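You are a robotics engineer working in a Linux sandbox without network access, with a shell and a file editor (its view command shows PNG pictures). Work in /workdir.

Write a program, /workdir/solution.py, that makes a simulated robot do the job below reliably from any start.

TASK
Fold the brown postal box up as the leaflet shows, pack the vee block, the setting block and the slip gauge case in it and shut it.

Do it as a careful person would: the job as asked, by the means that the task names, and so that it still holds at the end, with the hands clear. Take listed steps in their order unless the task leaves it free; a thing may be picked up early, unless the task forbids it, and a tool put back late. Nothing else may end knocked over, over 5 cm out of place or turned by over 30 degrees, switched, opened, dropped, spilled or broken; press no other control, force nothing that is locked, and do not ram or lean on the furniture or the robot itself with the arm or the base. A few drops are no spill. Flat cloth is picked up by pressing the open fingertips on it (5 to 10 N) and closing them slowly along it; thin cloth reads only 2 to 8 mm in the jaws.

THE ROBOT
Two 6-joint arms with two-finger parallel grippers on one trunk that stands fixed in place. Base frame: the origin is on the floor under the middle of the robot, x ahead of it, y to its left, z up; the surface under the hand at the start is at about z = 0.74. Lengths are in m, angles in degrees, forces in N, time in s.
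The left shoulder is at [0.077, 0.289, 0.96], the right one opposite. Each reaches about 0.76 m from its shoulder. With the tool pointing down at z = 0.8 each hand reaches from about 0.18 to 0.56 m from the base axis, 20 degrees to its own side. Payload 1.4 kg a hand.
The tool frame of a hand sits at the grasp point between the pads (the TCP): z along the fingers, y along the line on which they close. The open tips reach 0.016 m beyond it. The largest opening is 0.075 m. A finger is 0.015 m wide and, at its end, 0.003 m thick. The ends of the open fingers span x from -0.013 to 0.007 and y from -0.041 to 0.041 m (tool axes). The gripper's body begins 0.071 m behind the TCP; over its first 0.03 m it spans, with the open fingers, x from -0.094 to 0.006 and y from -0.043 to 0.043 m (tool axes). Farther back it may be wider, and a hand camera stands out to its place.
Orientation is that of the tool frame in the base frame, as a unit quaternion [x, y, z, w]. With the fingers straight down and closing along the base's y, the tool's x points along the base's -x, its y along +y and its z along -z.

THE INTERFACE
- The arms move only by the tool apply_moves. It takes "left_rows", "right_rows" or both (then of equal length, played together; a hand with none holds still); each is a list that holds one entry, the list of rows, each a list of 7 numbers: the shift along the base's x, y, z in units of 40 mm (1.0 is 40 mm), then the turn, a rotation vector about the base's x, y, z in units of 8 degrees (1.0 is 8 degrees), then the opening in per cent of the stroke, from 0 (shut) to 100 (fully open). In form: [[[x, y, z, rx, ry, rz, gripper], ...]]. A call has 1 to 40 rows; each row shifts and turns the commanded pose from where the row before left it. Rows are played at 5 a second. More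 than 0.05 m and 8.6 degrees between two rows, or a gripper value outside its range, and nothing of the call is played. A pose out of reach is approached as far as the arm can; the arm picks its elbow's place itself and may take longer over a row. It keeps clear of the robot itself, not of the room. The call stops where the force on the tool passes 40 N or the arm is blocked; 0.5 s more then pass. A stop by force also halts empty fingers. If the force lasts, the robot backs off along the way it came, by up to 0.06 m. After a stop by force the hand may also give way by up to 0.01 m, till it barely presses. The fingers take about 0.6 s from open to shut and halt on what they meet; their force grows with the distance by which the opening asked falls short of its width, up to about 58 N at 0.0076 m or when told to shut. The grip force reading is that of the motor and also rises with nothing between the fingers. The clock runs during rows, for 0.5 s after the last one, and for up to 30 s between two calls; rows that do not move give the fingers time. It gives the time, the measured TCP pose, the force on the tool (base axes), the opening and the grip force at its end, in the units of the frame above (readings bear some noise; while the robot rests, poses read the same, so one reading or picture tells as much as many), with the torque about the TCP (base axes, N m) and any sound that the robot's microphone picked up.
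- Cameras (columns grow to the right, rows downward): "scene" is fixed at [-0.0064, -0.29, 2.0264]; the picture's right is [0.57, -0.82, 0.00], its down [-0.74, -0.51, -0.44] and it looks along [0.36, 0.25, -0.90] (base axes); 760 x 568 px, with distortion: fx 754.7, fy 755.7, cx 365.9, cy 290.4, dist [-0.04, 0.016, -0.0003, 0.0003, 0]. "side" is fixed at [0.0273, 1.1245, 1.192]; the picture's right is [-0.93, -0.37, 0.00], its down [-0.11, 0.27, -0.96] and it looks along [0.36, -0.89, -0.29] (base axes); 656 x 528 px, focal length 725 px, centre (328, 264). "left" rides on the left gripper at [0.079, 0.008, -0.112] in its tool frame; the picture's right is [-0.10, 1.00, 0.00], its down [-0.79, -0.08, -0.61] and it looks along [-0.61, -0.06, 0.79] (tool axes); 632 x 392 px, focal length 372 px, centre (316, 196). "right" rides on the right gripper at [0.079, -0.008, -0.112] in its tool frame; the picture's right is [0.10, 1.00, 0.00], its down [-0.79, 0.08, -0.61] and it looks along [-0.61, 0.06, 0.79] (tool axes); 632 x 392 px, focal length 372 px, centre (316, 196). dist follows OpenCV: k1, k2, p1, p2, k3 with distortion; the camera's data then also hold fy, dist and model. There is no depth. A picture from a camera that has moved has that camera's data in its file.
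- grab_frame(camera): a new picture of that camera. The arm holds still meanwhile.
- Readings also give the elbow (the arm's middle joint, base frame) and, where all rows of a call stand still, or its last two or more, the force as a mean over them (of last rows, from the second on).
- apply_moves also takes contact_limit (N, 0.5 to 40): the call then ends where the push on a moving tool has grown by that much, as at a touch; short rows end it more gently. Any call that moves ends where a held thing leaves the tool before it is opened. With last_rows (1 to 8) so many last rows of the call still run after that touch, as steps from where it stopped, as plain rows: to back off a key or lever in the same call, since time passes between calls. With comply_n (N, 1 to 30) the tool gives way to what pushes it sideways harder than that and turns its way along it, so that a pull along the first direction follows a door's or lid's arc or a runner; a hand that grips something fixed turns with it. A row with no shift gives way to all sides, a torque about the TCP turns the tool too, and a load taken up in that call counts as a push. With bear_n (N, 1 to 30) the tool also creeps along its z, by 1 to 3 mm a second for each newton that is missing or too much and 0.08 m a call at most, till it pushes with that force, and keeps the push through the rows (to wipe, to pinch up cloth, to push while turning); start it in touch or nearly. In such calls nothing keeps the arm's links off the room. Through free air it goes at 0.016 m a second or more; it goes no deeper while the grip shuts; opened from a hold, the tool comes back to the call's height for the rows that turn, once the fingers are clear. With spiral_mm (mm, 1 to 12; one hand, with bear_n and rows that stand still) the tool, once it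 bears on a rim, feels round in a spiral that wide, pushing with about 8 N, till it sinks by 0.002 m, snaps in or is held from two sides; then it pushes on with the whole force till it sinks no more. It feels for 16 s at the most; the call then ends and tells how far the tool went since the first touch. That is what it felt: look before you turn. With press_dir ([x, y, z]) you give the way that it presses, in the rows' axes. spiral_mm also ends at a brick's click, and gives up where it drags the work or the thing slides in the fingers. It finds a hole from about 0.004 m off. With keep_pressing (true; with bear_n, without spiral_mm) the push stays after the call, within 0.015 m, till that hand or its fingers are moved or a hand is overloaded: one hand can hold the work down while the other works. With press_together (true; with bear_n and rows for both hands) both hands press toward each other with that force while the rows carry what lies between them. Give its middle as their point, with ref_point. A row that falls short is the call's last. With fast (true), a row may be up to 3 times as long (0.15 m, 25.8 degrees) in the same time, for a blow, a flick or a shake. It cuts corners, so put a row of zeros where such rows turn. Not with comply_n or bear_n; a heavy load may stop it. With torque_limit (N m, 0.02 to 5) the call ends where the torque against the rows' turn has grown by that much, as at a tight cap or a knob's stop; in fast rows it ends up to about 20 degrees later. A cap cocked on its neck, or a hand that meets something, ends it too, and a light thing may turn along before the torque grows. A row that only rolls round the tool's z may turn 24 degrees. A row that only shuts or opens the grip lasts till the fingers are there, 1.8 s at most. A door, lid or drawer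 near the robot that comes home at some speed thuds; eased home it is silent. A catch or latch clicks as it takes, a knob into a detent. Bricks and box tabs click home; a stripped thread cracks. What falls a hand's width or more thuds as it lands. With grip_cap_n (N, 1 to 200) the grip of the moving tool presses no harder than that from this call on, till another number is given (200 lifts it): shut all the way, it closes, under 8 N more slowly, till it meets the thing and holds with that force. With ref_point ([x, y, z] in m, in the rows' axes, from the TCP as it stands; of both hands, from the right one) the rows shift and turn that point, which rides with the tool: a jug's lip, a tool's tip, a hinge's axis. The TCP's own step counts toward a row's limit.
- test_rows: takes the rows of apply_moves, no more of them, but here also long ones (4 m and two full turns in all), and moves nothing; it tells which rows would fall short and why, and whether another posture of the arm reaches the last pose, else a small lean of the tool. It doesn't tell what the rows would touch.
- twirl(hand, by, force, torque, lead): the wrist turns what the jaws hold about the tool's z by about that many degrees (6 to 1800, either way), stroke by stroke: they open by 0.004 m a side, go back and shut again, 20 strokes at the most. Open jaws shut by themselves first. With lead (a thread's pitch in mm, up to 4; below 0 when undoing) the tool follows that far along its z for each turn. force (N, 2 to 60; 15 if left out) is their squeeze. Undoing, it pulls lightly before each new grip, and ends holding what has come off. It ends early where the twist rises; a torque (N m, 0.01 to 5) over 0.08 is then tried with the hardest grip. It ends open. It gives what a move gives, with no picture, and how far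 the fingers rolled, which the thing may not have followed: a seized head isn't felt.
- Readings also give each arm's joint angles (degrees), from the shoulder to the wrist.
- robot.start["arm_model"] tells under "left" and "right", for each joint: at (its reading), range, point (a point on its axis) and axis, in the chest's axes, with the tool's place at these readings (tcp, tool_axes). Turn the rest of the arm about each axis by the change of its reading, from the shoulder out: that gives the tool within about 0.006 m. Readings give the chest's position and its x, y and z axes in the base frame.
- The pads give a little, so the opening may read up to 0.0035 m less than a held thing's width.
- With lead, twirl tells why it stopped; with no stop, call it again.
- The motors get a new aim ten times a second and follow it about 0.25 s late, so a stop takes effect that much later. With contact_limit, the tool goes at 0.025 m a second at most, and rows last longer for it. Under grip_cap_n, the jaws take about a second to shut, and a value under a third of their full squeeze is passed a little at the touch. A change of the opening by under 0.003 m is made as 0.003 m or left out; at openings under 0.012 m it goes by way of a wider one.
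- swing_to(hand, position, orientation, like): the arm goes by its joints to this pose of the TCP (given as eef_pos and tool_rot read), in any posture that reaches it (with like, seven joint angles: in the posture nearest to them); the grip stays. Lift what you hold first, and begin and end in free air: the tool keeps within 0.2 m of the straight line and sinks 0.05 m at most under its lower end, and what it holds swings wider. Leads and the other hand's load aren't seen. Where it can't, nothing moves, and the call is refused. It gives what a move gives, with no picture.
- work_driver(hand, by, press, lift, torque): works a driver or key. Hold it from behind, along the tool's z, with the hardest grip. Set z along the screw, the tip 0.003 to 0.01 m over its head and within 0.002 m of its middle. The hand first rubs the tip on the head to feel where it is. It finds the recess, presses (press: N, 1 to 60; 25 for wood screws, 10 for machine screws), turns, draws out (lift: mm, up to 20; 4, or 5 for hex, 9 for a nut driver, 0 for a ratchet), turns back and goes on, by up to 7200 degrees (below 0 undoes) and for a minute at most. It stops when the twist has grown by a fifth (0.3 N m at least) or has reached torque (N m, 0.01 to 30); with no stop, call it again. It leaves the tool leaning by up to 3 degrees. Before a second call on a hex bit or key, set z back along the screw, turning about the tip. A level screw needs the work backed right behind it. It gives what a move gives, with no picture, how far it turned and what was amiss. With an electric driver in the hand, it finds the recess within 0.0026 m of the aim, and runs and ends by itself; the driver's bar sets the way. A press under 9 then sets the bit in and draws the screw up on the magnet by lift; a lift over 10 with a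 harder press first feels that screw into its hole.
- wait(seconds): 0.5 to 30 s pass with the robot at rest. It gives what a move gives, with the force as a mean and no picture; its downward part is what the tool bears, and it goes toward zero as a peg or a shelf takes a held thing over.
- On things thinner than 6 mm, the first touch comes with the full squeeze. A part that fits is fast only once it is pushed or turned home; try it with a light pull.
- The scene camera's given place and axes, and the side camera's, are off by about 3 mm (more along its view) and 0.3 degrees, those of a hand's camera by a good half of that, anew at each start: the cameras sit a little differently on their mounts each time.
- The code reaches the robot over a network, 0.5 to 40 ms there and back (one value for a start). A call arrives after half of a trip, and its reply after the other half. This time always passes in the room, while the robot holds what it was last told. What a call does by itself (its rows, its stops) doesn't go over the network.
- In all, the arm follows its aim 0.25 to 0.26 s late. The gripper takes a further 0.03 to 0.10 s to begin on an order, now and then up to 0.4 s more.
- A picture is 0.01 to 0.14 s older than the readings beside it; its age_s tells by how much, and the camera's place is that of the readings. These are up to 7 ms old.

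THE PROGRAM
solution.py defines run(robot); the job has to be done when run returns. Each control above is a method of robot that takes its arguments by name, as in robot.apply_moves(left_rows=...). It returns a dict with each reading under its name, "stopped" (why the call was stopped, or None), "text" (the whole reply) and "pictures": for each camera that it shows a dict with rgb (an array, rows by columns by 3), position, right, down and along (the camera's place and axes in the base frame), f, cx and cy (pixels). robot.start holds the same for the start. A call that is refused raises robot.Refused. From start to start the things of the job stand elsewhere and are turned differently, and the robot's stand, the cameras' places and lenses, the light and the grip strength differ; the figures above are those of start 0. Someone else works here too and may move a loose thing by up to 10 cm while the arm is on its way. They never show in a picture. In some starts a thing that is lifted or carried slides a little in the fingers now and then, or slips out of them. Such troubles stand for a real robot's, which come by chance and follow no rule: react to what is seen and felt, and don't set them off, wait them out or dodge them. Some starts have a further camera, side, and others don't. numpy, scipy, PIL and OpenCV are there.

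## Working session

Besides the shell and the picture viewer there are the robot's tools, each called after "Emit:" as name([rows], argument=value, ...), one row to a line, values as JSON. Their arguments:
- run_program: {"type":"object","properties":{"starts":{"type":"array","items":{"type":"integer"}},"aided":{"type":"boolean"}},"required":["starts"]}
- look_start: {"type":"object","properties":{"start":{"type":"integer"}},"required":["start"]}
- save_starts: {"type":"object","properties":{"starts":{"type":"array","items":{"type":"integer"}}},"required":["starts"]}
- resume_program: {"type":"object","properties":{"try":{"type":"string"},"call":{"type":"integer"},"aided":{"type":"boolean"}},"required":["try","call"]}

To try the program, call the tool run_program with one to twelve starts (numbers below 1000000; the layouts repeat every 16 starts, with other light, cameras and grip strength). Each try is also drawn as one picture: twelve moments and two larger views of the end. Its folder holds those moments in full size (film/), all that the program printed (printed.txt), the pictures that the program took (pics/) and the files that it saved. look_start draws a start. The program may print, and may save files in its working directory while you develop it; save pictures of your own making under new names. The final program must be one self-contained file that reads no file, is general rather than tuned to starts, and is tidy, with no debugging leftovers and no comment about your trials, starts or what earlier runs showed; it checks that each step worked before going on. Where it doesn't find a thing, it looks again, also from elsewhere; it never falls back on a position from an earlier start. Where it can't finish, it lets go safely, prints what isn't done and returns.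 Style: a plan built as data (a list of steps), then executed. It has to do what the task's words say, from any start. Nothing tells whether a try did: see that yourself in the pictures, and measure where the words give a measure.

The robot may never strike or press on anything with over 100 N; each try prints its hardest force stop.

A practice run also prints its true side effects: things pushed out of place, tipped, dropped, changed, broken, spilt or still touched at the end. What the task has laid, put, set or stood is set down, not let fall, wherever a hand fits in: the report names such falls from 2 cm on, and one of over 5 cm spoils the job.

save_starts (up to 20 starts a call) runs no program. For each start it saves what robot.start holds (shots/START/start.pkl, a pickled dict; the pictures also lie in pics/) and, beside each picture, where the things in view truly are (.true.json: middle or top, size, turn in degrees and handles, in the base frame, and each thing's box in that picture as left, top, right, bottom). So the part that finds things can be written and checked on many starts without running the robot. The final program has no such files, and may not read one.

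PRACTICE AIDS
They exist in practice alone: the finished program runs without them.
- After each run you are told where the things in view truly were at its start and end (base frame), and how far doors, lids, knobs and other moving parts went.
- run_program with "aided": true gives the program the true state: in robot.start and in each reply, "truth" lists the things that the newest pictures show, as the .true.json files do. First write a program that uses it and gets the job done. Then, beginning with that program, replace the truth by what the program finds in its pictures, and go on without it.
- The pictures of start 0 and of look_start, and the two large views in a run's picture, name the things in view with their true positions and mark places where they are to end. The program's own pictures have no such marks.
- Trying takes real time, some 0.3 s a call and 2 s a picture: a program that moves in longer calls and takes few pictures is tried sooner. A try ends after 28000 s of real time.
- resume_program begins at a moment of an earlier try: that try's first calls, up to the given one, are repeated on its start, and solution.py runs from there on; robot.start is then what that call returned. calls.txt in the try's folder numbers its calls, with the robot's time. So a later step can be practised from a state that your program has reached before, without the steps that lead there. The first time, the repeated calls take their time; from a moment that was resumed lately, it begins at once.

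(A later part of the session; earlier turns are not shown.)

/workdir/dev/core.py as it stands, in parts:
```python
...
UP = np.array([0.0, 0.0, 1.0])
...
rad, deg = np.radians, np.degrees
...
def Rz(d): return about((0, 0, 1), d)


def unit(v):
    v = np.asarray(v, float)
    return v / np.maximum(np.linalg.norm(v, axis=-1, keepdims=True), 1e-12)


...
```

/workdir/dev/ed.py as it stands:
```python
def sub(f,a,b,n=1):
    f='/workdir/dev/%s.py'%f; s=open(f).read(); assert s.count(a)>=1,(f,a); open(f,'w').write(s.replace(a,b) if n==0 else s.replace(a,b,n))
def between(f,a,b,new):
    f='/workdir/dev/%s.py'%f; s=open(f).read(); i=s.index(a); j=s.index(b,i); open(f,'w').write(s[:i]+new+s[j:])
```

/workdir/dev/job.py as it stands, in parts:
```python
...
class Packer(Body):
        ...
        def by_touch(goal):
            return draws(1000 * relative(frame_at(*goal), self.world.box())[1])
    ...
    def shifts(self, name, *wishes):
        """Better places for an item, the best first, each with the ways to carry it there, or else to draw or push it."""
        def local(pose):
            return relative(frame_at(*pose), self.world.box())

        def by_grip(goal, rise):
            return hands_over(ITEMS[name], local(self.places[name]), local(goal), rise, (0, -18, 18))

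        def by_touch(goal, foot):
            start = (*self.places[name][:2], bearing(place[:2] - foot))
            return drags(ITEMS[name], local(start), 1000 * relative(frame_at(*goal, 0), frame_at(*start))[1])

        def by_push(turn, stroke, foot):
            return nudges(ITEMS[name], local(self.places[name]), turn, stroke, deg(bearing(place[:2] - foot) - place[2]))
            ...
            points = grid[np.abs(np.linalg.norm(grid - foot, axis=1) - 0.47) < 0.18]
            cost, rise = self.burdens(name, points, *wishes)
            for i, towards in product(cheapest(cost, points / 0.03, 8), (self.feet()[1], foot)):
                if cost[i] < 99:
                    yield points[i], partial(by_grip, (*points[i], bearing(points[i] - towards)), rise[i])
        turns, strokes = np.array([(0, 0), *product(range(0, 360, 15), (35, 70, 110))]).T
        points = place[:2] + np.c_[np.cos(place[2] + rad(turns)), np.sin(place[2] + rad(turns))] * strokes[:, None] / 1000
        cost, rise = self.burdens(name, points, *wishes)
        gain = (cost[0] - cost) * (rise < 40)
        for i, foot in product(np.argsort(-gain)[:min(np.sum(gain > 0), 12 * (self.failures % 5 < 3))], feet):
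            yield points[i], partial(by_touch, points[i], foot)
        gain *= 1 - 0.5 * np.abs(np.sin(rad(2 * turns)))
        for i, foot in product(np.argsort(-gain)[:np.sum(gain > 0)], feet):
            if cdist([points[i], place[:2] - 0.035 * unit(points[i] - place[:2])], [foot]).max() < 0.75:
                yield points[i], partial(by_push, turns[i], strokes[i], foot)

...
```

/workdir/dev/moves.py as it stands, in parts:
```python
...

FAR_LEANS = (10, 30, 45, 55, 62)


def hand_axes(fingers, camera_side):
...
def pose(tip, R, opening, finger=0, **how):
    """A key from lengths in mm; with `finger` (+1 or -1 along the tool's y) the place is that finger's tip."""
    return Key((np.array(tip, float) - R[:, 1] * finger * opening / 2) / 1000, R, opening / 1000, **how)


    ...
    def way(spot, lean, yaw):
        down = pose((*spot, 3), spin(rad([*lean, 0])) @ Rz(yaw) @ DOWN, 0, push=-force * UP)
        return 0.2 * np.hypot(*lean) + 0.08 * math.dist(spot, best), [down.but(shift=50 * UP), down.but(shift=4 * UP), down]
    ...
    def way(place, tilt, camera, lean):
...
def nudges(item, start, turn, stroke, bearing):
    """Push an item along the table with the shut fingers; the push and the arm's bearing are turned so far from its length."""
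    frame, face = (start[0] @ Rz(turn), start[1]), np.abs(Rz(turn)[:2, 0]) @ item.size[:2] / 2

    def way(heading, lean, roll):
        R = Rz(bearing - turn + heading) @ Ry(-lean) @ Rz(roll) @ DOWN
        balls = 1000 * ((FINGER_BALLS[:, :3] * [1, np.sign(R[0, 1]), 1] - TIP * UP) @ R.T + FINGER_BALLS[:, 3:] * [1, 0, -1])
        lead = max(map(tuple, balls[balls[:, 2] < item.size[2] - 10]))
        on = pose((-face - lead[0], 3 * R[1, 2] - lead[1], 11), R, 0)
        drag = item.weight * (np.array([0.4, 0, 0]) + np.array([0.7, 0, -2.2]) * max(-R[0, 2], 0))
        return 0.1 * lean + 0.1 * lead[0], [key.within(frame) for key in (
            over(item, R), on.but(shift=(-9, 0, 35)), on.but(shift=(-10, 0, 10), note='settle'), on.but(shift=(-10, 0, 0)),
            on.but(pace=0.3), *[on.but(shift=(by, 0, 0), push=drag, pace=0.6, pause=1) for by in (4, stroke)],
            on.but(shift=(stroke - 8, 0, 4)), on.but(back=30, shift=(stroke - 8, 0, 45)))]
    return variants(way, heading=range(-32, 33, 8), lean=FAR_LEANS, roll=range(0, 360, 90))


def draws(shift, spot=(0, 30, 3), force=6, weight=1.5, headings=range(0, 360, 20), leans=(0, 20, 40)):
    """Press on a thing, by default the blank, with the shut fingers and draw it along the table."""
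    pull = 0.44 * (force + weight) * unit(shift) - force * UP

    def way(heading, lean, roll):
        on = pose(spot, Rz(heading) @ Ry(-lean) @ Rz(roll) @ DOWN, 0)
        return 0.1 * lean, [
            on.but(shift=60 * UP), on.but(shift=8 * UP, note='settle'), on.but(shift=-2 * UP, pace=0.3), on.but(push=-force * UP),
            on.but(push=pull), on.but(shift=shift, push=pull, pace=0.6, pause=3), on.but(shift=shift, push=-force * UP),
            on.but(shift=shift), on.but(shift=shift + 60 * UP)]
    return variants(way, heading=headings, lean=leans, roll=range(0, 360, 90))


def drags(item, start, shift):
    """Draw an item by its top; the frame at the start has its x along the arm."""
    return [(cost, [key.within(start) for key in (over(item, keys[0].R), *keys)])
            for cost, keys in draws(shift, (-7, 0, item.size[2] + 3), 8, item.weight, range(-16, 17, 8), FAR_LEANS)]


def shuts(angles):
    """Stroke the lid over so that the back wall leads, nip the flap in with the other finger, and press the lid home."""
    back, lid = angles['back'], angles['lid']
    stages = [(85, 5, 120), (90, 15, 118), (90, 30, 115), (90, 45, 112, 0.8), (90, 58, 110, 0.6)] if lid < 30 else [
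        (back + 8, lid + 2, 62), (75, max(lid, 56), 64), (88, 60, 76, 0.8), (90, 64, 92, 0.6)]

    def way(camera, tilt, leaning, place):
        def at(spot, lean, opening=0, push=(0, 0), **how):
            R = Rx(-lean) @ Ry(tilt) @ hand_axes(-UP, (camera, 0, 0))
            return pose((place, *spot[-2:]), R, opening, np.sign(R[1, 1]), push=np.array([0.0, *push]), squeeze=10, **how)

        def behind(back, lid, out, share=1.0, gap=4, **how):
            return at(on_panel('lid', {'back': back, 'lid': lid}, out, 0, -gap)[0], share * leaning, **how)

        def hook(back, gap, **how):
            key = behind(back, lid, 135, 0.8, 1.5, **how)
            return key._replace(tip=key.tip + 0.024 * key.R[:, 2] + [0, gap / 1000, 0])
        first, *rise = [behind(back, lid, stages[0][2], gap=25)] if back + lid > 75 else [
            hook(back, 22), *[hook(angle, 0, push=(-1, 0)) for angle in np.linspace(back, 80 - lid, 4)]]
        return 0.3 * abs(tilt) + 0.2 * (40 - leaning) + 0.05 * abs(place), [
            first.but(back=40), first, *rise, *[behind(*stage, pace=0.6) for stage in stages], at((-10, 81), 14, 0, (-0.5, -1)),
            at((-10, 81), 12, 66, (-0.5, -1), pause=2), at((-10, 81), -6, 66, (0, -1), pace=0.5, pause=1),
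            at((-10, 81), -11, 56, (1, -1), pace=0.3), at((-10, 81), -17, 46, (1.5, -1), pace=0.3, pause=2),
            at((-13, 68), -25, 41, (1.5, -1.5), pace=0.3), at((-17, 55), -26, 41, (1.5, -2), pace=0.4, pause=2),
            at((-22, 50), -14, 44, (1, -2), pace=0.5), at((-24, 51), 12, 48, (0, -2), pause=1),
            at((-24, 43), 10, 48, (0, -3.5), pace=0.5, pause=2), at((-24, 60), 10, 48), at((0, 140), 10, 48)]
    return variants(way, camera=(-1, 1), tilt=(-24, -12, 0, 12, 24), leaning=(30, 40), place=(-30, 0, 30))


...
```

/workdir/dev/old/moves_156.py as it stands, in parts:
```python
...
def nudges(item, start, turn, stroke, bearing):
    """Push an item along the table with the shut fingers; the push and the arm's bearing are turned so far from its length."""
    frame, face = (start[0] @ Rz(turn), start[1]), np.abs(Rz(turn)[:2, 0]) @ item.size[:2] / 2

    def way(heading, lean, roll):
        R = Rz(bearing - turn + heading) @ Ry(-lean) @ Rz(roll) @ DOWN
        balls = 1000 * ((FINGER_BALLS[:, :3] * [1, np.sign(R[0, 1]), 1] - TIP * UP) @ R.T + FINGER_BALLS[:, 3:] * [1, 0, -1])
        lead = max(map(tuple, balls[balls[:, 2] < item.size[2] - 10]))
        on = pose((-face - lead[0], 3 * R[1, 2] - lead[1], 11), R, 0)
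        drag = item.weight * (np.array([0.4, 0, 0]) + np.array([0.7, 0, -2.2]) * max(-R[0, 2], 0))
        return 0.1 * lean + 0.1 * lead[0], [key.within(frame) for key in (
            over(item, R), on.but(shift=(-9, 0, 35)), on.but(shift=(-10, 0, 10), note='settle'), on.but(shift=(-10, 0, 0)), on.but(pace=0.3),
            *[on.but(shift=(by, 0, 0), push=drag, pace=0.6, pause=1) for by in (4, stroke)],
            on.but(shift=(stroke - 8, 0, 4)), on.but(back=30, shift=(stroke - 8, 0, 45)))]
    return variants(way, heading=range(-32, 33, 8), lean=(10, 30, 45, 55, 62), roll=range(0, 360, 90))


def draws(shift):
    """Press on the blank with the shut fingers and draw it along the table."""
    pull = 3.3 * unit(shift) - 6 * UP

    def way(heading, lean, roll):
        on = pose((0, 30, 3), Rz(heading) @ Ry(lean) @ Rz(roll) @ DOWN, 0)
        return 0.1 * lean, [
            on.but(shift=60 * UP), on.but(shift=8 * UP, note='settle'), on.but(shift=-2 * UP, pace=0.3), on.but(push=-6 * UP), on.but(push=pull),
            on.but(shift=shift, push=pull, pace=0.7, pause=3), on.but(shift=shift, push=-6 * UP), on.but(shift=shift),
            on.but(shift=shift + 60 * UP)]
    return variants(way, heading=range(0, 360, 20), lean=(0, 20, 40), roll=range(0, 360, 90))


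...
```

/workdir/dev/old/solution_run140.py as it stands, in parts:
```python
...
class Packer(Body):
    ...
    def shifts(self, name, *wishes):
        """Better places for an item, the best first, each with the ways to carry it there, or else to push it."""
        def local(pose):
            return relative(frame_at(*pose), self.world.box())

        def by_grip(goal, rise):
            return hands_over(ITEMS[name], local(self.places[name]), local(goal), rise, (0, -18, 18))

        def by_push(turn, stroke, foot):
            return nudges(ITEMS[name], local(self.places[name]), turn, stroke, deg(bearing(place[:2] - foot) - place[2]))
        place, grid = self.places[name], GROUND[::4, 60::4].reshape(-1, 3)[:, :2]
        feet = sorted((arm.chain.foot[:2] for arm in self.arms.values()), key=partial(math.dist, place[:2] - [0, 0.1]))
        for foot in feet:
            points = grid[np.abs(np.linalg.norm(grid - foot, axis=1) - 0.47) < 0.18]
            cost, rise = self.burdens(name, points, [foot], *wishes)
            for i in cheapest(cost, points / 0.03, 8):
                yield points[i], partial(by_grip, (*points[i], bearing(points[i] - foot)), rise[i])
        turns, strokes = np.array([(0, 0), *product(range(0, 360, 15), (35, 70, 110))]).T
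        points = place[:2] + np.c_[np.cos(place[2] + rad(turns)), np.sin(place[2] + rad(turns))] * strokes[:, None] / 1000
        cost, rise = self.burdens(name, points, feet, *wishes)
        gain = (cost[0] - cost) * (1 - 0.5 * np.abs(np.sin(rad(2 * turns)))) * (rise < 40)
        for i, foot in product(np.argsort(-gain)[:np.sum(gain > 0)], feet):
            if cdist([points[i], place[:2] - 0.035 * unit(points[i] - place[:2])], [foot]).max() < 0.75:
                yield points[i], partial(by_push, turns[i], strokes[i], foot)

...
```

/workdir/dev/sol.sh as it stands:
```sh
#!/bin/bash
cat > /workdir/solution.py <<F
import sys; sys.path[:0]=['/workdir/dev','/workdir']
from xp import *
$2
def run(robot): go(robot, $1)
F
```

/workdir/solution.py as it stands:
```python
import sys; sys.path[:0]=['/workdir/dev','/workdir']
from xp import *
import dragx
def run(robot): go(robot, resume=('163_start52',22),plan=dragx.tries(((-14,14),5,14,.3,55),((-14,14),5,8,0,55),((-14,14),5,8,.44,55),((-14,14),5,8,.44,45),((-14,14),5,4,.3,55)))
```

```bash
cd /workdir && sed -n 40,70p dev/mock.py; cd dev && python3 - <<'E'
from ed import *
between('job',"        def by_touch(goal, foot):","        def by_push(","")
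between('job',"        gain = (cost[0] - cost) * (rise < 40)\n","        for i, foot in product(np.argsort(-gain)[:np.sum(gain > 0)], feet):",
"        gain = (cost[0] - cost) * (rise < 40) * (1 - 0.5 * np.abs(np.sin(rad(2 * turns))))\n")
sub('job',"or else to draw or push it.","or else to push it.")
between('moves',"def drags(","def shuts(","")
between('moves',"def draws(","    def way(heading, lean, roll):\n        on = pose(spot",
'''def draws(shift, force=6):
    """Press on the blank with the shut fingers and draw it along the table."""
    pull = 0.55 * force * unit(shift) - force * UP

''')
sub('moves',"on = pose(spot, Rz(heading)","on = pose((0, 30, 3), Rz(heading)")
sub('moves',"heading=headings, lean=leans, roll=range(0, 360, 90))","heading=range(0, 360, 20), lean=(0, 20, 40), roll=range(0, 360, 90))")
sub('moves',"lean=FAR_LEANS,","lean=(10, 30, 45, 55, 62),")
sub('moves',"FAR_LEANS = (10, 30, 45, 55, 62)\n\n","")
E
head -8 moves.py; cd ..; time timeout 570 python3 dev/mock.py 2 4 5 10 | cut -c1-200
```

```text
def one(n):
    d=f'/tmp/mock/{n}'; os.makedirs(d,exist_ok=True); os.chdir(d); open('log.txt','w')
    try: xp.go(Mock(n))
    except Exception:
        import traceback; xp.log(traceback.format_exc()[-900:])
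    return open('log.txt').read()
if __name__=='__main__':
    from multiprocessing import get_context
    N=list(map(int,sys.argv[1:]))
    with get_context('fork').Pool(2) as p: R=p.map(one,N,1)
    for n,r in zip(N,R):
        if len(N)==1: print(r)
        else: print(n,'moves',r.count('move_box'),'aside',r.count('by_grip'),r.count('by_push'),'tight',[l.split('room')[1][:25] for l in r.split('\n') if re.search(r'room (-\w+|[0-2]) ',l)][:3],'|',[l for l in r.split('\n') if ': ' in l][:2],r.strip().split('\n')[-1])
from motion import *


def hand_axes(fingers, camera_side):
    z = unit(fingers)
    x = unit(np.array(camera_side, float) - z * (z @ camera_side))
    return np.c_[x, cross_matrix(z) @ x, z]

left: []
left: []
left: []
left: []
2 moves 5 aside 5 3 tight [] | [] LEFT [] t=880 real=58
4 moves 3 aside 4 3 tight [] | [] LEFT [] t=848 real=48
5 moves 5 aside 7 1 tight [] | [] LEFT [] t=867 real=51
10 moves 7 aside 6 1 tight [' 2 merit 99 #77 (400,110,'] | [] LEFT [] t=835 real=54
real	1m52.815s
user	3m17.999s
sys	0m10.216s
```

```bash
cd /workdir && dev/sol.sh ""
```

```text
(no output)
```

Emit:
run_program(starts=[114,52,130,132,133,138,154,143], aided=true)

```text
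start 114: the program ran to its end; ended at 1197 s after 537 calls; force stops 0; side effects: none; picture: runs/170_start114/film.png
truly, at the start (base frame, m): brown postal box middle [0.536, 0.079, 0.741], turned 134.0 degrees; vee block middle [0.641, -0.195, 0.752], turned 4.0 degrees; brown postal box inside top [0.535, 0.078, 0.743], turned 134.0 degrees; setting block middle [0.576, -0.114, 0.75], turned 121.0 degrees; slip gauge case middle [0.718, -0.002, 0.751], turned 96.0 degrees; brown postal box lid flap middle [0.352, -0.101, 0.741], turned to -0.0 degrees (shut 90.0, open 0.0); brown postal box lid middle [0.41, -0.044, 0.741], turned to -0.0 degrees (shut 90.0, open 0.0); brown postal box right lid wing middle [0.345, 0.019, 0.741], turned to 0.0 degrees (shut 90.0, open 0.0); brown postal box left lid wing middle [0.472, -0.111, 0.741], turned to 0.0 degrees (shut 90.0, open 0.0); brown postal box right back ear middle [0.402, 0.088, 0.741], turned to 0.0 degrees (shut 90.0, open 0.0); brown postal box back wall middle [0.471, 0.015, 0.741], turned to -0.0 degrees (shut 90.0, open 0.0); brown postal box right side middle [0.466, 0.151, 0.741], turned to 0.0 degrees (shut 90.0, open 0.0); brown postal box left back ear middle [0.542, -0.056, 0.741], turned to 0.0 degrees (shut 90.0, open 0.0); brown postal box right front ear middle [0.532, 0.215, 0.741], turned to -0.0 degrees (shut 90.0, open 0.0); brown postal box left side middle [0.606, 0.007, 0.741], turned to 0.0 degrees (shut 90.0, open 0.0); brown postal box front wall middle [0.601, 0.142, 0.741], turned to -0.0 degrees (shut 90.0, open 0.0)
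truly, at the end (base frame, m): brown postal box middle [0.46, 0.073, 0.741], turned -13.0 degrees; vee block middle [0.494, 0.042, 0.755], turned -12.0 degrees; brown postal box inside top [0.46, 0.074, 0.743], turned -13.0 degrees; setting block middle [0.422, 0.056, 0.753], turned 168.0 degrees; slip gauge case middle [0.468, 0.114, 0.754], turned -11.0 degrees; brown postal box left back ear middle [0.418, 0.153, 0.759], turned to 89.3 degrees (shut 90.0, open 0.0); brown postal box back wall middle [0.476, 0.144, 0.761], turned to 86.5 degrees (shut 90.0, open 0.0); brown postal box left lid wing middle [0.387, 0.094, 0.767], turned to 92.5 degrees (shut 90.0, open 0.0); brown postal box left side middle [0.381, 0.091, 0.761], turned to 92.0 degrees (shut 90.0, open 0.0); brown postal box wall top middle [0.445, 0.006, 0.779], turned to 92.1 degrees (shut 90.0, open 0.0); brown postal box lid middle [0.462, 0.08, 0.781], turned to 92.0 degrees (shut 90.0, open 0.0); brown postal box left front ear middle [0.389, 0.019, 0.759], turned to 89.5 degrees (shut 90.0, open 0.0); brown postal box front wall middle [0.444, 0.003, 0.761], turned to 89.2 degrees (shut 90.0, open 0.0); brown postal box lid flap middle [0.447, 0.014, 0.768], turned to 86.8 degrees (shut 90.0, open 0.0); brown postal box inner wall middle [0.446, 0.01, 0.76], turned to 86.8 degrees (shut 90.0, open 0.0); brown postal box right back ear middle [0.533, 0.126, 0.76], turned to 89.3 degrees (shut 90.0, open 0.0)
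truly, parts that move: brown postal box lid flap turns from 90 (shut) to 0 (open) degrees: -0 at the start, -1.4 to 120.3 on the way, 86.8 at the end; brown postal box lid turns from 90 (shut) to 0 (open) degrees: -0 at the start, -0.9 to 92 on the way, 92 at the end; brown postal box right lid wing turns from 90 (shut) to 0 (open) degrees: 0 at the start, 0 to 142.2 on the way, 95 at the end; brown postal box left lid wing turns from 90 (shut) to 0 (open) degrees: 0 at the start, -0.1 to 135.6 on the way, 92.5 at the end; brown postal box right back ear turns from 90 (shut) to 0 (open) degrees: 0 at the start, -35.1 to 89.3 on the way, 89.3 at the end; brown postal box back wall turns from 90 (shut) to 0 (open) degrees: -0 at the start, -0.3 to 90.7 on the way, 86.5 at the end; brown postal box right side turns from 90 (shut) to 0 (open) degrees: 0 at the start, 0 to 147.5 on the way, 90.8 at the end; brown postal box left back ear turns from 90 (shut) to 0 (open) degrees: 0 at the start, -34.2 to 90.1 on the way, 89.3 at the end
left: []

start 52: the program ran to its end; ended at 1185 s after 524 calls; force stops 1, the hardest at 46 N; side effects: none; picture: runs/170_start52/film.png
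truly, at the start (base frame, m): brown postal box middle [0.377, 0.148, 0.741], turned -55.0 degrees; vee block middle [0.652, -0.135, 0.752], turned -51.0 degrees; brown postal box inside top [0.378, 0.149, 0.743], turned -55.0 degrees; setting block middle [0.594, -0.062, 0.75], turned -152.0 degrees; slip gauge case middle [0.717, -0.023, 0.751], turned 67.0 degrees; brown postal box left side middle [0.319, 0.23, 0.741], turned to 0.0 degrees (shut 90.0, open 0.0); brown postal box front wall middle [0.303, 0.096, 0.741], turned to -0.0 degrees (shut 90.0, open 0.0); brown postal box back wall middle [0.451, 0.2, 0.741], turned to -0.0 degrees (shut 90.0, open 0.0); brown postal box wall top middle [0.284, 0.083, 0.741], turned to 0.0 degrees (shut 90.0, open 0.0); brown postal box left front ear middle [0.244, 0.177, 0.741], turned to 0.0 degrees (shut 90.0, open 0.0); brown postal box left back ear middle [0.393, 0.282, 0.741], turned to 0.0 degrees (shut 90.0, open 0.0); brown postal box right side middle [0.435, 0.066, 0.741], turned to 0.0 degrees (shut 90.0, open 0.0); brown postal box inner wall middle [0.266, 0.07, 0.741], turned to 0.0 degrees (shut 90.0, open 0.0); brown postal box right front ear middle [0.36, 0.013, 0.741], turned to 0.0 degrees (shut 90.0, open 0.0); brown postal box right back ear middle [0.508, 0.118, 0.741], turned to 0.0 degrees (shut 90.0, open 0.0); brown postal box lid middle [0.521, 0.25, 0.741], turned to 0.0 degrees (shut 90.0, open 0.0)
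truly, at the end (base frame, m): brown postal box middle [0.4, 0.151, 0.741], turned -11.0 degrees; vee block middle [0.436, 0.122, 0.755], turned -100.0 degrees; brown postal box inside top [0.401, 0.153, 0.743], turned -11.0 degrees; setting block middle [0.367, 0.131, 0.753], turned 169.0 degrees; slip gauge case middle [0.411, 0.19, 0.754], turned -10.0 degrees; brown postal box left back ear middle [0.355, 0.23, 0.759], turned to 89.4 degrees (shut 90.0, open 0.0); brown postal box back wall middle [0.414, 0.223, 0.761], turned to 86.6 degrees (shut 90.0, open 0.0); brown postal box left lid wing middle [0.326, 0.17, 0.766], turned to 93.1 degrees (shut 90.0, open 0.0); brown postal box left side middle [0.321, 0.167, 0.761], turned to 92.0 degrees (shut 90.0, open 0.0); brown postal box lid middle [0.402, 0.158, 0.78], turned to 93.0 degrees (shut 90.0, open 0.0); brown postal box right back ear middle [0.472, 0.207, 0.76], turned to 89.3 degrees (shut 90.0, open 0.0); brown postal box right lid wing middle [0.476, 0.141, 0.766], turned to 94.8 degrees (shut 90.0, open 0.0); brown postal box left front ear middle [0.331, 0.095, 0.759], turned to 89.5 degrees (shut 90.0, open 0.0); brown postal box wall top middle [0.387, 0.084, 0.779], turned to 91.4 degrees (shut 90.0, open 0.0); brown postal box lid flap middle [0.389, 0.092, 0.766], turned to 86.1 degrees (shut 90.0, open 0.0); brown postal box right side middle [0.48, 0.136, 0.761], turned to 90.6 degrees (shut 90.0, open 0.0)
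truly, parts that move: brown postal box left side turns from 90 (shut) to 0 (open) degrees: 0 at the start, 0 to 148.6 on the way, 92 at the end; brown postal box front wall turns from 90 (shut) to 0 (open) degrees: -0 at the start, -0 to 90.7 on the way, 89.2 at the end; brown postal box back wall turns from 90 (shut) to 0 (open) degrees: -0 at the start, -0.1 to 90.7 on the way, 86.6 at the end; brown postal box wall top turns from 90 (shut) to 0 (open) degrees: 0 at the start, 0 to 97.9 on the way, 91.4 at the end; brown postal box left front ear turns from 90 (shut) to 0 (open) degrees: 0 at the start, -39.7 to 90.5 on the way, 89.5 at the end; brown postal box left back ear turns from 90 (shut) to 0 (open) degrees: 0 at the start, -33.6 to 89.4 on the way, 89.4 at the end; brown postal box right side turns from 90 (shut) to 0 (open) degrees: 0 at the start, 0 to 149.9 on the way, 90.6 at the end; brown postal box inner wall turns from 90 (shut) to 0 (open) degrees: 0 at the start, 0 to 107.5 on the way, 87.5 at the end
left: []

start 130: the program ran to its end; ended at 1194 s after 524 calls; force stops 0; side effects: none; picture: runs/170_start130/film.png
truly, at the start (base frame, m): brown postal box middle [0.536, 0.079, 0.741], turned 134.0 degrees; vee block middle [0.641, -0.194, 0.752], turned 4.0 degrees; brown postal box inside top [0.535, 0.078, 0.743], turned 134.0 degrees; setting block middle [0.576, -0.113, 0.75], turned 121.0 degrees; slip gauge case middle [0.718, -0.002, 0.751], turned 96.0 degrees; brown postal box right back ear middle [0.402, 0.088, 0.741], turned to 0.0 degrees (shut 90.0, open 0.0); brown postal box right lid wing middle [0.345, 0.019, 0.741], turned to 0.0 degrees (shut 90.0, open 0.0); brown postal box right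 side middle [0.466, 0.151, 0.741], turned to 0.0 degrees (shut 90.0, open 0.0); brown postal box lid middle [0.41, -0.044, 0.741], turned to -0.0 degrees (shut 90.0, open 0.0); brown postal box back wall middle [0.471, 0.016, 0.741], turned to -0.0 degrees (shut 90.0, open 0.0); brown postal box lid flap middle [0.352, -0.101, 0.741], turned to -0.0 degrees (shut 90.0, open 0.0); brown postal box right front ear middle [0.532, 0.215, 0.741], turned to -0.0 degrees (shut 90.0, open 0.0); brown postal box left lid wing middle [0.472, -0.111, 0.741], turned to 0.0 degrees (shut 90.0, open 0.0); brown postal box left back ear middle [0.542, -0.056, 0.741], turned to 0.0 degrees (shut 90.0, open 0.0); brown postal box front wall middle [0.601, 0.142, 0.741], turned to -0.0 degrees (shut 90.0, open 0.0); brown postal box wall top middle [0.617, 0.158, 0.741], turned to -0.0 degrees (shut 90.0, open 0.0)
truly, at the end (base frame, m): brown postal box middle [0.433, 0.066, 0.741], turned -13.0 degrees; vee block middle [0.463, 0.035, 0.755], turned -12.0 degrees; brown postal box inside top [0.434, 0.068, 0.743], turned -13.0 degrees; setting block middle [0.396, 0.048, 0.753], turned 167.0 degrees; slip gauge case middle [0.435, 0.104, 0.754], turned -12.0 degrees; brown postal box left back ear middle [0.392, 0.146, 0.759], turned to 89.4 degrees (shut 90.0, open 0.0); brown postal box back wall middle [0.45, 0.137, 0.761], turned to 86.9 degrees (shut 90.0, open 0.0); brown postal box left lid wing middle [0.361, 0.088, 0.762], turned to 93.4 degrees (shut 90.0, open 0.0); brown postal box left side middle [0.355, 0.084, 0.761], turned to 92.0 degrees (shut 90.0, open 0.0); brown postal box wall top middle [0.418, -0.001, 0.779], turned to 91.2 degrees (shut 90.0, open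 0.0); brown postal box left front ear middle [0.362, 0.012, 0.759], turned to 89.5 degrees (shut 90.0, open 0.0); brown postal box front wall middle [0.417, -0.004, 0.761], turned to 89.2 degrees (shut 90.0, open 0.0); brown postal box inner wall middle [0.419, 0.003, 0.761], turned to 87.8 degrees (shut 90.0, open 0.0); brown postal box lid middle [0.435, 0.073, 0.776], turned to 95.9 degrees (shut 90.0, open 0.0); brown postal box lid flap middle [0.42, 0.007, 0.758], turned to 83.4 degrees (shut 90.0, open 0.0); brown postal box right back ear middle [0.507, 0.119, 0.76], turned to 89.3 degrees (shut 90.0, open 0.0)
truly, parts that move: brown postal box right back ear turns from 90 (shut) to 0 (open) degrees: 0 at the start, -47.6 to 89.3 on the way, 89.3 at the end; brown postal box right lid wing turns from 90 (shut) to 0 (open) degrees: 0 at the start, 0 to 141.8 on the way, 93.8 at the end; brown postal box right side turns from 90 (shut) to 0 (open) degrees: 0 at the start, 0 to 151.9 on the way, 90.7 at the end; brown postal box lid turns from 90 (shut) to 0 (open) degrees: -0 at the start, -0.9 to 95.9 on the way, 95.9 at the end; brown postal box back wall turns from 90 (shut) to 0 (open) degrees: -0 at the start, -0.2 to 90.7 on the way, 86.9 at the end; brown postal box lid flap turns from 90 (shut) to 0 (open) degrees: -0 at the start, -1.4 to 110.8 on the way, 83.4 at the end; brown postal box right front ear turns from 90 (shut) to 0 (open) degrees: -0 at the start, -47 to 90.2 on the way, 89.5 at the end; brown postal box left lid wing turns from 90 (shut) to 0 (open) degrees: 0 at the start, 0 to 140.1 on the way, 93.4 at the end
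left: []

start 132: the program ran to its end; ended at 1083 s after 479 calls; force stops 0; side effects: none; picture: runs/170_start132/film.png
truly, at the start (base frame, m): brown postal box middle [0.377, 0.148, 0.741], turned -55.0 degrees; vee block middle [0.652, -0.135, 0.752], turned -51.0 degrees; brown postal box inside top [0.378, 0.149, 0.743], turned -55.0 degrees; setting block middle [0.594, -0.062, 0.75], turned -152.0 degrees; slip gauge case middle [0.717, -0.023, 0.751], turned 67.0 degrees; brown postal box left front ear middle [0.244, 0.177, 0.741], turned to 0.0 degrees (shut 90.0, open 0.0); brown postal box left side middle [0.319, 0.23, 0.741], turned to 0.0 degrees (shut 90.0, open 0.0); brown postal box right front ear middle [0.36, 0.013, 0.741], turned to 0.0 degrees (shut 90.0, open 0.0); brown postal box front wall middle [0.303, 0.096, 0.741], turned to -0.0 degrees (shut 90.0, open 0.0); brown postal box wall top middle [0.284, 0.083, 0.741], turned to 0.0 degrees (shut 90.0, open 0.0); brown postal box inner wall middle [0.266, 0.07, 0.741], turned to 0.0 degrees (shut 90.0, open 0.0); brown postal box left back ear middle [0.393, 0.282, 0.741], turned to 0.0 degrees (shut 90.0, open 0.0); brown postal box back wall middle [0.451, 0.2, 0.741], turned to -0.0 degrees (shut 90.0, open 0.0); brown postal box right side middle [0.435, 0.066, 0.741], turned to 0.0 degrees (shut 90.0, open 0.0); brown postal box right back ear middle [0.508, 0.118, 0.741], turned to 0.0 degrees (shut 90.0, open 0.0); brown postal box left lid wing middle [0.471, 0.325, 0.741], turned to 0.0 degrees (shut 90.0, open 0.0)
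truly, at the end (base frame, m): brown postal box middle [0.453, 0.068, 0.741], turned -15.0 degrees; vee block middle [0.489, 0.034, 0.755], turned -104.0 degrees; brown postal box inside top [0.453, 0.07, 0.743], turned -15.0 degrees; setting block middle [0.424, 0.047, 0.753], turned 167.0 degrees; slip gauge case middle [0.462, 0.108, 0.754], turned -10.0 degrees; brown postal box left back ear middle [0.413, 0.149, 0.76], turned to 89.3 degrees (shut 90.0, open 0.0); brown postal box back wall middle [0.471, 0.138, 0.761], turned to 86.7 degrees (shut 90.0, open 0.0); brown postal box left lid wing middle [0.38, 0.092, 0.765], turned to 92.4 degrees (shut 90.0, open 0.0); brown postal box left side middle [0.374, 0.089, 0.761], turned to 91.6 degrees (shut 90.0, open 0.0); brown postal box wall top middle [0.435, 0.002, 0.779], turned to 92.1 degrees (shut 90.0, open 0.0); brown postal box left front ear middle [0.38, 0.016, 0.76], turned to 89.5 degrees (shut 90.0, open 0.0); brown postal box lid middle [0.454, 0.075, 0.779], turned to 93.9 degrees (shut 90.0, open 0.0); brown postal box front wall middle [0.434, -0.002, 0.761], turned to 89.2 degrees (shut 90.0, open 0.0); brown postal box inner wall middle [0.436, 0.005, 0.76], turned to 86.8 degrees (shut 90.0, open 0.0); brown postal box lid flap middle [0.437, 0.01, 0.763], turned to 85.3 degrees (shut 90.0, open 0.0); brown postal box right back ear middle [0.528, 0.119, 0.76], turned to 89.3 degrees (shut 90.0, open 0.0)
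truly, parts that move: brown postal box left front ear turns from 90 (shut) to 0 (open) degrees: 0 at the start, -33.3 to 95.3 on the way, 89.5 at the end; brown postal box left side turns from 90 (shut) to 0 (open) degrees: 0 at the start, 0 to 147.1 on the way, 91.6 at the end; brown postal box right front ear turns from 90 (shut) to 0 (open) degrees: 0 at the start, -36.8 to 90 on the way, 89.5 at the end; brown postal box front wall turns from 90 (shut) to 0 (open) degrees: -0 at the start, -0.1 to 90.8 on the way, 89.2 at the end; brown postal box wall top turns from 90 (shut) to 0 (open) degrees: 0 at the start, 0 to 97.9 on the way, 92.1 at the end; brown postal box inner wall turns from 90 (shut) to 0 (open) degrees: 0 at the start, 0 to 113.3 on the way, 86.8 at the end; brown postal box left back ear turns from 90 (shut) to 0 (open) degrees: 0 at the start, -23.9 to 89.3 on the way, 89.3 at the end; brown postal box back wall turns from 90 (shut) to 0 (open) degrees: -0 at the start, -0.1 to 90.7 on the way, 86.7 at the end
left: []

start 133: the program ran to its end; ended at 1340 s after 640 calls; force stops 1, the hardest at 40 N; side effects: none; picture: runs/170_start133/film.png
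truly, at the start (base frame, m): brown postal box middle [0.327, 0.159, 0.741], turned 156.0 degrees; vee block middle [0.552, 0.074, 0.752], turned 115.0 degrees; brown postal box inside top [0.326, 0.157, 0.743], turned 156.0 degrees; setting block middle [0.387, -0.158, 0.75], turned -143.0 degrees; slip gauge case middle [0.68, 0.029, 0.751], turned -40.0 degrees; brown postal box front wall middle [0.364, 0.242, 0.741], turned to -0.0 degrees (shut 90.0, open 0.0); brown postal box wall top middle [0.373, 0.262, 0.741], turned to -0.0 degrees (shut 90.0, open 0.0); brown postal box left side middle [0.419, 0.118, 0.741], turned to 0.0 degrees (shut 90.0, open 0.0); brown postal box inner wall middle [0.382, 0.283, 0.741], turned to 0.0 degrees (shut 90.0, open 0.0); brown postal box left front ear middle [0.456, 0.202, 0.741], turned to -0.0 degrees (shut 90.0, open 0.0); brown postal box right side middle [0.235, 0.2, 0.741], turned to 0.0 degrees (shut 90.0, open 0.0); brown postal box back wall middle [0.29, 0.076, 0.741], turned to -0.0 degrees (shut 90.0, open 0.0); brown postal box right front ear middle [0.272, 0.284, 0.741], turned to 0.0 degrees (shut 90.0, open 0.0); brown postal box left back ear middle [0.382, 0.036, 0.741], turned to 0.0 degrees (shut 90.0, open 0.0); brown postal box lid flap middle [0.223, -0.076, 0.741], turned to 0.0 degrees (shut 90.0, open 0.0); brown postal box right back ear middle [0.199, 0.117, 0.741], turned to 0.0 degrees (shut 90.0, open 0.0)
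truly, at the end (base frame, m): brown postal box middle [0.399, 0.073, 0.741], turned -13.0 degrees; vee block middle [0.429, 0.042, 0.755], turned 77.0 degrees; brown postal box inside top [0.4, 0.075, 0.743], turned -13.0 degrees; setting block middle [0.363, 0.057, 0.753], turned 167.0 degrees; slip gauge case middle [0.401, 0.116, 0.754], turned -14.0 degrees; box leaflet middle [0.566, 0.438, 0.873], turned -69.0 degrees; brown postal box left back ear middle [0.357, 0.153, 0.759], turned to 89.4 degrees (shut 90.0, open 0.0); brown postal box back wall middle [0.416, 0.144, 0.761], turned to 86.9 degrees (shut 90.0, open 0.0); brown postal box left lid wing middle [0.326, 0.095, 0.762], turned to 91.5 degrees (shut 90.0, open 0.0); brown postal box left side middle [0.321, 0.091, 0.761], turned to 92.0 degrees (shut 90.0, open 0.0); brown postal box wall top middle [0.384, 0.006, 0.779], turned to 90.4 degrees (shut 90.0, open 0.0); brown postal box lid middle [0.401, 0.08, 0.776], turned to 95.9 degrees (shut 90.0, open 0.0); brown postal box front wall middle [0.383, 0.003, 0.761], turned to 89.2 degrees (shut 90.0, open 0.0); brown postal box left front ear middle [0.328, 0.019, 0.759], turned to 89.5 degrees (shut 90.0, open 0.0); brown postal box inner wall middle [0.385, 0.01, 0.761], turned to 88.5 degrees (shut 90.0, open 0.0); brown postal box lid flap middle [0.386, 0.015, 0.758], turned to 83.5 degrees (shut 90.0, open 0.0)
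truly, parts that move: brown postal box front wall turns from 90 (shut) to 0 (open) degrees: -0 at the start, -0 to 90.7 on the way, 89.2 at the end; brown postal box wall top turns from 90 (shut) to 0 (open) degrees: -0 at the start, -0 to 97.9 on the way, 90.4 at the end; brown postal box left side turns from 90 (shut) to 0 (open) degrees: 0 at the start, -0.7 to 149.5 on the way, 92 at the end; brown postal box inner wall turns from 90 (shut) to 0 (open) degrees: 0 at the start, 0 to 111.7 on the way, 88.5 at the end; brown postal box left front ear turns from 90 (shut) to 0 (open) degrees: -0 at the start, -39.9 to 90.3 on the way, 89.5 at the end; brown postal box right side turns from 90 (shut) to 0 (open) degrees: 0 at the start, 0 to 149.5 on the way, 91.6 at the end; brown postal box back wall turns from 90 (shut) to 0 (open) degrees: -0 at the start, -0.2 to 90.7 on the way, 86.9 at the end; brown postal box right front ear turns from 90 (shut) to 0 (open) degrees: 0 at the start, -31.9 to 90.3 on the way, 89.5 at the end
left: []

start 138: the program ran to its end; ended at 1283 s after 585 calls; force stops 1, the hardest at 40 N; side effects: none; picture: runs/170_start138/film.png
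truly, at the start (base frame, m): brown postal box middle [0.454, 0.24, 0.741], turned -18.0 degrees; vee block middle [0.722, 0.026, 0.752], turned 140.0 degrees; brown postal box inside top [0.455, 0.242, 0.743], turned -18.0 degrees; setting block middle [0.466, -0.09, 0.75], turned 66.0 degrees; slip gauge case middle [0.558, 0.012, 0.751], turned 5.0 degrees; brown postal box left side middle [0.358, 0.271, 0.741], turned to 0.0 degrees (shut 90.0, open 0.0); brown postal box left front ear middle [0.33, 0.184, 0.741], turned to 0.0 degrees (shut 90.0, open 0.0); brown postal box left back ear middle [0.387, 0.357, 0.741], turned to 0.0 degrees (shut 90.0, open 0.0); brown postal box front wall middle [0.426, 0.154, 0.741], turned to -0.0 degrees (shut 90.0, open 0.0); brown postal box wall top middle [0.419, 0.132, 0.741], turned to 0.0 degrees (shut 90.0, open 0.0); brown postal box inner wall middle [0.412, 0.112, 0.741], turned to 0.0 degrees (shut 90.0, open 0.0); brown postal box back wall middle [0.482, 0.326, 0.741], turned to -0.0 degrees (shut 90.0, open 0.0); brown postal box left lid wing middle [0.423, 0.438, 0.741], turned to 0.0 degrees (shut 90.0, open 0.0); brown postal box right side middle [0.55, 0.209, 0.741], turned to 0.0 degrees (shut 90.0, open 0.0); brown postal box lid middle [0.509, 0.408, 0.741], turned to 0.0 degrees (shut 90.0, open 0.0); brown postal box right front ear middle [0.521, 0.122, 0.741], turned to 0.0 degrees (shut 90.0, open 0.0)
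truly, at the end (base frame, m): brown postal box middle [0.398, 0.109, 0.741], turned -11.0 degrees; vee block middle [0.431, 0.085, 0.755], turned 168.0 degrees; brown postal box inside top [0.398, 0.111, 0.743], turned -11.0 degrees; setting block middle [0.376, 0.088, 0.753], turned -13.0 degrees; slip gauge case middle [0.401, 0.146, 0.754], turned -11.0 degrees; brown postal box left back ear middle [0.353, 0.188, 0.759], turned to 89.4 degrees (shut 90.0, open 0.0); brown postal box back wall middle [0.412, 0.18, 0.761], turned to 86.7 degrees (shut 90.0, open 0.0); brown postal box left lid wing middle [0.324, 0.129, 0.764], turned to 91.9 degrees (shut 90.0, open 0.0); brown postal box left side middle [0.319, 0.125, 0.761], turned to 92.0 degrees (shut 90.0, open 0.0); brown postal box lid middle [0.399, 0.116, 0.779], turned to 94.0 degrees (shut 90.0, open 0.0); brown postal box right back ear middle [0.47, 0.165, 0.76], turned to 89.3 degrees (shut 90.0, open 0.0); brown postal box right lid wing middle [0.474, 0.099, 0.764], turned to 93.2 degrees (shut 90.0, open 0.0); brown postal box left front ear middle [0.329, 0.053, 0.759], turned to 89.5 degrees (shut 90.0, open 0.0); brown postal box right side middle [0.478, 0.093, 0.761], turned to 91.0 degrees (shut 90.0, open 0.0); brown postal box wall top middle [0.385, 0.042, 0.779], turned to 90.4 degrees (shut 90.0, open 0.0); brown postal box lid flap middle [0.386, 0.05, 0.763], turned to 85.2 degrees (shut 90.0, open 0.0)
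truly, parts that move: brown postal box left side turns from 90 (shut) to 0 (open) degrees: 0 at the start, -0.7 to 158.5 on the way, 92 at the end; brown postal box left front ear turns from 90 (shut) to 0 (open) degrees: 0 at the start, -72.2 to 90 on the way, 89.5 at the end; brown postal box left back ear turns from 90 (shut) to 0 (open) degrees: 0 at the start, -73.5 to 89.4 on the way, 89.4 at the end; brown postal box front wall turns from 90 (shut) to 0 (open) degrees: -0 at the start, -0.1 to 90.7 on the way, 89.2 at the end; brown postal box wall top turns from 90 (shut) to 0 (open) degrees: 0 at the start, 0 to 97.7 on the way, 90.4 at the end; brown postal box inner wall turns from 90 (shut) to 0 (open) degrees: 0 at the start, 0 to 113.3 on the way, 88.5 at the end; brown postal box back wall turns from 90 (shut) to 0 (open) degrees: -0 at the start, -0.2 to 90.7 on the way, 86.7 at the end; brown postal box left lid wing turns from 90 (shut) to 0 (open) degrees: 0 at the start, -0.1 to 132.3 on the way, 91.9 at the end
left: []

start 154: the program ran to its end; ended at 1352 s after 656 calls; force stops 0; side effects: none; picture: runs/170_start154/film.png
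truly, at the start (base frame, m): brown postal box middle [0.454, 0.24, 0.741], turned -18.0 degrees; vee block middle [0.722, 0.026, 0.752], turned 140.0 degrees; brown postal box inside top [0.455, 0.242, 0.743], turned -18.0 degrees; setting block middle [0.466, -0.09, 0.75], turned 66.0 degrees; slip gauge case middle [0.558, 0.012, 0.751], turned 5.0 degrees; brown postal box left front ear middle [0.33, 0.184, 0.741], turned to 0.0 degrees (shut 90.0, open 0.0); brown postal box left side middle [0.358, 0.271, 0.741], turned to 0.0 degrees (shut 90.0, open 0.0); brown postal box front wall middle [0.426, 0.154, 0.741], turned to -0.0 degrees (shut 90.0, open 0.0); brown postal box left back ear middle [0.386, 0.357, 0.741], turned to 0.0 degrees (shut 90.0, open 0.0); brown postal box wall top middle [0.419, 0.133, 0.741], turned to 0.0 degrees (shut 90.0, open 0.0); brown postal box inner wall middle [0.412, 0.112, 0.741], turned to 0.0 degrees (shut 90.0, open 0.0); brown postal box back wall middle [0.482, 0.327, 0.741], turned to -0.0 degrees (shut 90.0, open 0.0); brown postal box left lid wing middle [0.423, 0.438, 0.741], turned to 0.0 degrees (shut 90.0, open 0.0); brown postal box right front ear middle [0.521, 0.122, 0.741], turned to 0.0 degrees (shut 90.0, open 0.0); brown postal box right side middle [0.55, 0.209, 0.741], turned to 0.0 degrees (shut 90.0, open 0.0); brown postal box lid middle [0.508, 0.408, 0.741], turned to 0.0 degrees (shut 90.0, open 0.0)
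truly, at the end (base frame, m): brown postal box middle [0.461, 0.07, 0.741], turned -13.0 degrees; vee block middle [0.494, 0.041, 0.755], turned 167.0 degrees; brown postal box inside top [0.462, 0.072, 0.743], turned -13.0 degrees; setting block middle [0.545, -0.191, 0.76], turned 89.0 degrees; slip gauge case middle [0.627, -0.124, 0.751], turned 15.0 degrees; brown postal box left lid wing middle [0.422, 0.236, 0.812], turned to 93.9 degrees (shut 90.0, open 0.0); brown postal box lid flap middle [0.51, 0.278, 0.851], turned to 57.6 degrees (shut 90.0, open 0.0); brown postal box lid middle [0.497, 0.225, 0.799], turned to 0.5 degrees (shut 90.0, open 0.0); brown postal box left back ear middle [0.419, 0.151, 0.76], turned to 86.3 degrees (shut 90.0, open 0.0); brown postal box right lid wing middle [0.571, 0.202, 0.812], turned to 89.9 degrees (shut 90.0, open 0.0); brown postal box back wall middle [0.481, 0.155, 0.752], turned to 33.3 degrees (shut 90.0, open 0.0); brown postal box left side middle [0.382, 0.089, 0.761], turned to 91.3 degrees (shut 90.0, open 0.0); brown postal box wall top middle [0.446, 0.003, 0.779], turned to 89.9 degrees (shut 90.0, open 0.0); brown postal box left front ear middle [0.39, 0.017, 0.76], turned to 89.5 degrees (shut 90.0, open 0.0); brown postal box front wall middle [0.445, 0.0, 0.761], turned to 89.2 degrees (shut 90.0, open 0.0); brown postal box inner wall middle [0.447, 0.007, 0.761], turned to 89.0 degrees (shut 90.0, open 0.0)
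truly, parts that move: brown postal box left front ear turns from 90 (shut) to 0 (open) degrees: 0 at the start, -35.2 to 91.8 on the way, 89.5 at the end; brown postal box left side turns from 90 (shut) to 0 (open) degrees: 0 at the start, -0.9 to 149.1 on the way, 91.3 at the end; brown postal box front wall turns from 90 (shut) to 0 (open) degrees: -0 at the start, -0.1 to 90.7 on the way, 89.2 at the end; brown postal box left back ear turns from 90 (shut) to 0 (open) degrees: 0 at the start, -29.8 to 88.5 on the way, 86.3 at the end; brown postal box wall top turns from 90 (shut) to 0 (open) degrees: 0 at the start, 0 to 97.9 on the way, 89.9 at the end; brown postal box inner wall turns from 90 (shut) to 0 (open) degrees: 0 at the start, 0 to 112.4 on the way, 89 at the end; brown postal box back wall turns from 90 (shut) to 0 (open) degrees: -0 at the start, -0.1 to 76.6 on the way, 33.3 at the end; brown postal box left lid wing turns from 90 (shut) to 0 (open) degrees: 0 at the start, 0 to 144.6 on the way, 93.9 at the end
left: ['pack the setting block']

start 143: the program ran to its end; ended at 1078 s after 478 calls; force stops 0; side effects: none; picture: runs/170_start143/film.png
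truly, at the start (base frame, m): brown postal box middle [0.428, 0.008, 0.741], turned -45.0 degrees; vee block middle [0.608, -0.138, 0.752], turned -61.0 degrees; brown postal box inside top [0.429, 0.009, 0.743], turned -45.0 degrees; setting block middle [0.703, -0.279, 0.75], turned 60.0 degrees; slip gauge case middle [0.664, -0.053, 0.751], turned 60.0 degrees; brown postal box left front ear middle [0.292, 0.015, 0.741], turned to 0.0 degrees (shut 90.0, open 0.0); brown postal box left side middle [0.357, 0.08, 0.741], turned to 0.0 degrees (shut 90.0, open 0.0); brown postal box front wall middle [0.364, -0.056, 0.741], turned to -0.0 degrees (shut 90.0, open 0.0); brown postal box wall top middle [0.348, -0.071, 0.741], turned to -0.0 degrees (shut 90.0, open 0.0); brown postal box inner wall middle [0.332, -0.087, 0.741], turned to -0.0 degrees (shut 90.0, open 0.0); brown postal box left back ear middle [0.422, 0.143, 0.741], turned to 0.0 degrees (shut 90.0, open 0.0); brown postal box right front ear middle [0.434, -0.128, 0.741], turned to 0.0 degrees (shut 90.0, open 0.0); brown postal box back wall middle [0.493, 0.072, 0.741], turned to -0.0 degrees (shut 90.0, open 0.0); brown postal box right side middle [0.499, -0.063, 0.741], turned to 0.0 degrees (shut 90.0, open 0.0); brown postal box left lid wing middle [0.491, 0.199, 0.741], turned to 0.0 degrees (shut 90.0, open 0.0); brown postal box right back ear middle [0.563, 0.0, 0.741], turned to 0.0 degrees (shut 90.0, open 0.0)
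truly, at the end (base frame, m): brown postal box middle [0.457, 0.067, 0.741], turned -13.0 degrees; vee block middle [0.492, 0.034, 0.755], turned -101.0 degrees; brown postal box inside top [0.458, 0.068, 0.743], turned -13.0 degrees; setting block middle [0.419, 0.044, 0.753], turned -13.0 degrees; slip gauge case middle [0.464, 0.106, 0.754], turned -12.0 degrees; brown postal box left back ear middle [0.415, 0.147, 0.76], turned to 89.3 degrees (shut 90.0, open 0.0); brown postal box back wall middle [0.473, 0.138, 0.761], turned to 86.9 degrees (shut 90.0, open 0.0); brown postal box left lid wing middle [0.384, 0.089, 0.762], turned to 93.4 degrees (shut 90.0, open 0.0); brown postal box left side middle [0.378, 0.085, 0.761], turned to 91.4 degrees (shut 90.0, open 0.0); brown postal box wall top middle [0.442, 0.0, 0.779], turned to 91.1 degrees (shut 90.0, open 0.0); brown postal box left front ear middle [0.386, 0.013, 0.76], turned to 89.5 degrees (shut 90.0, open 0.0); brown postal box front wall middle [0.441, -0.003, 0.761], turned to 89.2 degrees (shut 90.0, open 0.0); brown postal box lid middle [0.459, 0.074, 0.776], turned to 95.9 degrees (shut 90.0, open 0.0); brown postal box inner wall middle [0.443, 0.004, 0.761], turned to 87.8 degrees (shut 90.0, open 0.0); brown postal box right back ear middle [0.531, 0.12, 0.76], turned to 89.2 degrees (shut 90.0, open 0.0); brown postal box lid flap middle [0.444, 0.008, 0.758], turned to 83.4 degrees (shut 90.0, open 0.0)
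truly, parts that move: brown postal box left front ear turns from 90 (shut) to 0 (open) degrees: 0 at the start, -32.4 to 92.9 on the way, 89.5 at the end; brown postal box left side turns from 90 (shut) to 0 (open) degrees: 0 at the start, 0 to 145.6 on the way, 91.4 at the end; brown postal box front wall turns from 90 (shut) to 0 (open) degrees: -0 at the start, -0 to 90.8 on the way, 89.2 at the end; brown postal box wall top turns from 90 (shut) to 0 (open) degrees: -0 at the start, -0 to 98.1 on the way, 91.1 at the end; brown postal box inner wall turns from 90 (shut) to 0 (open) degrees: -0 at the start, -0 to 112.3 on the way, 87.8 at the end; brown postal box left back ear turns from 90 (shut) to 0 (open) degrees: 0 at the start, -27.2 to 89.3 on the way, 89.3 at the end; brown postal box right front ear turns from 90 (shut) to 0 (open) degrees: 0 at the start, -62.8 to 93.1 on the way, 89.5 at the end; brown postal box back wall turns from 90 (shut) to 0 (open) degrees: -0 at the start, -0.1 to 90.7 on the way, 86.9 at the end
left: []
```

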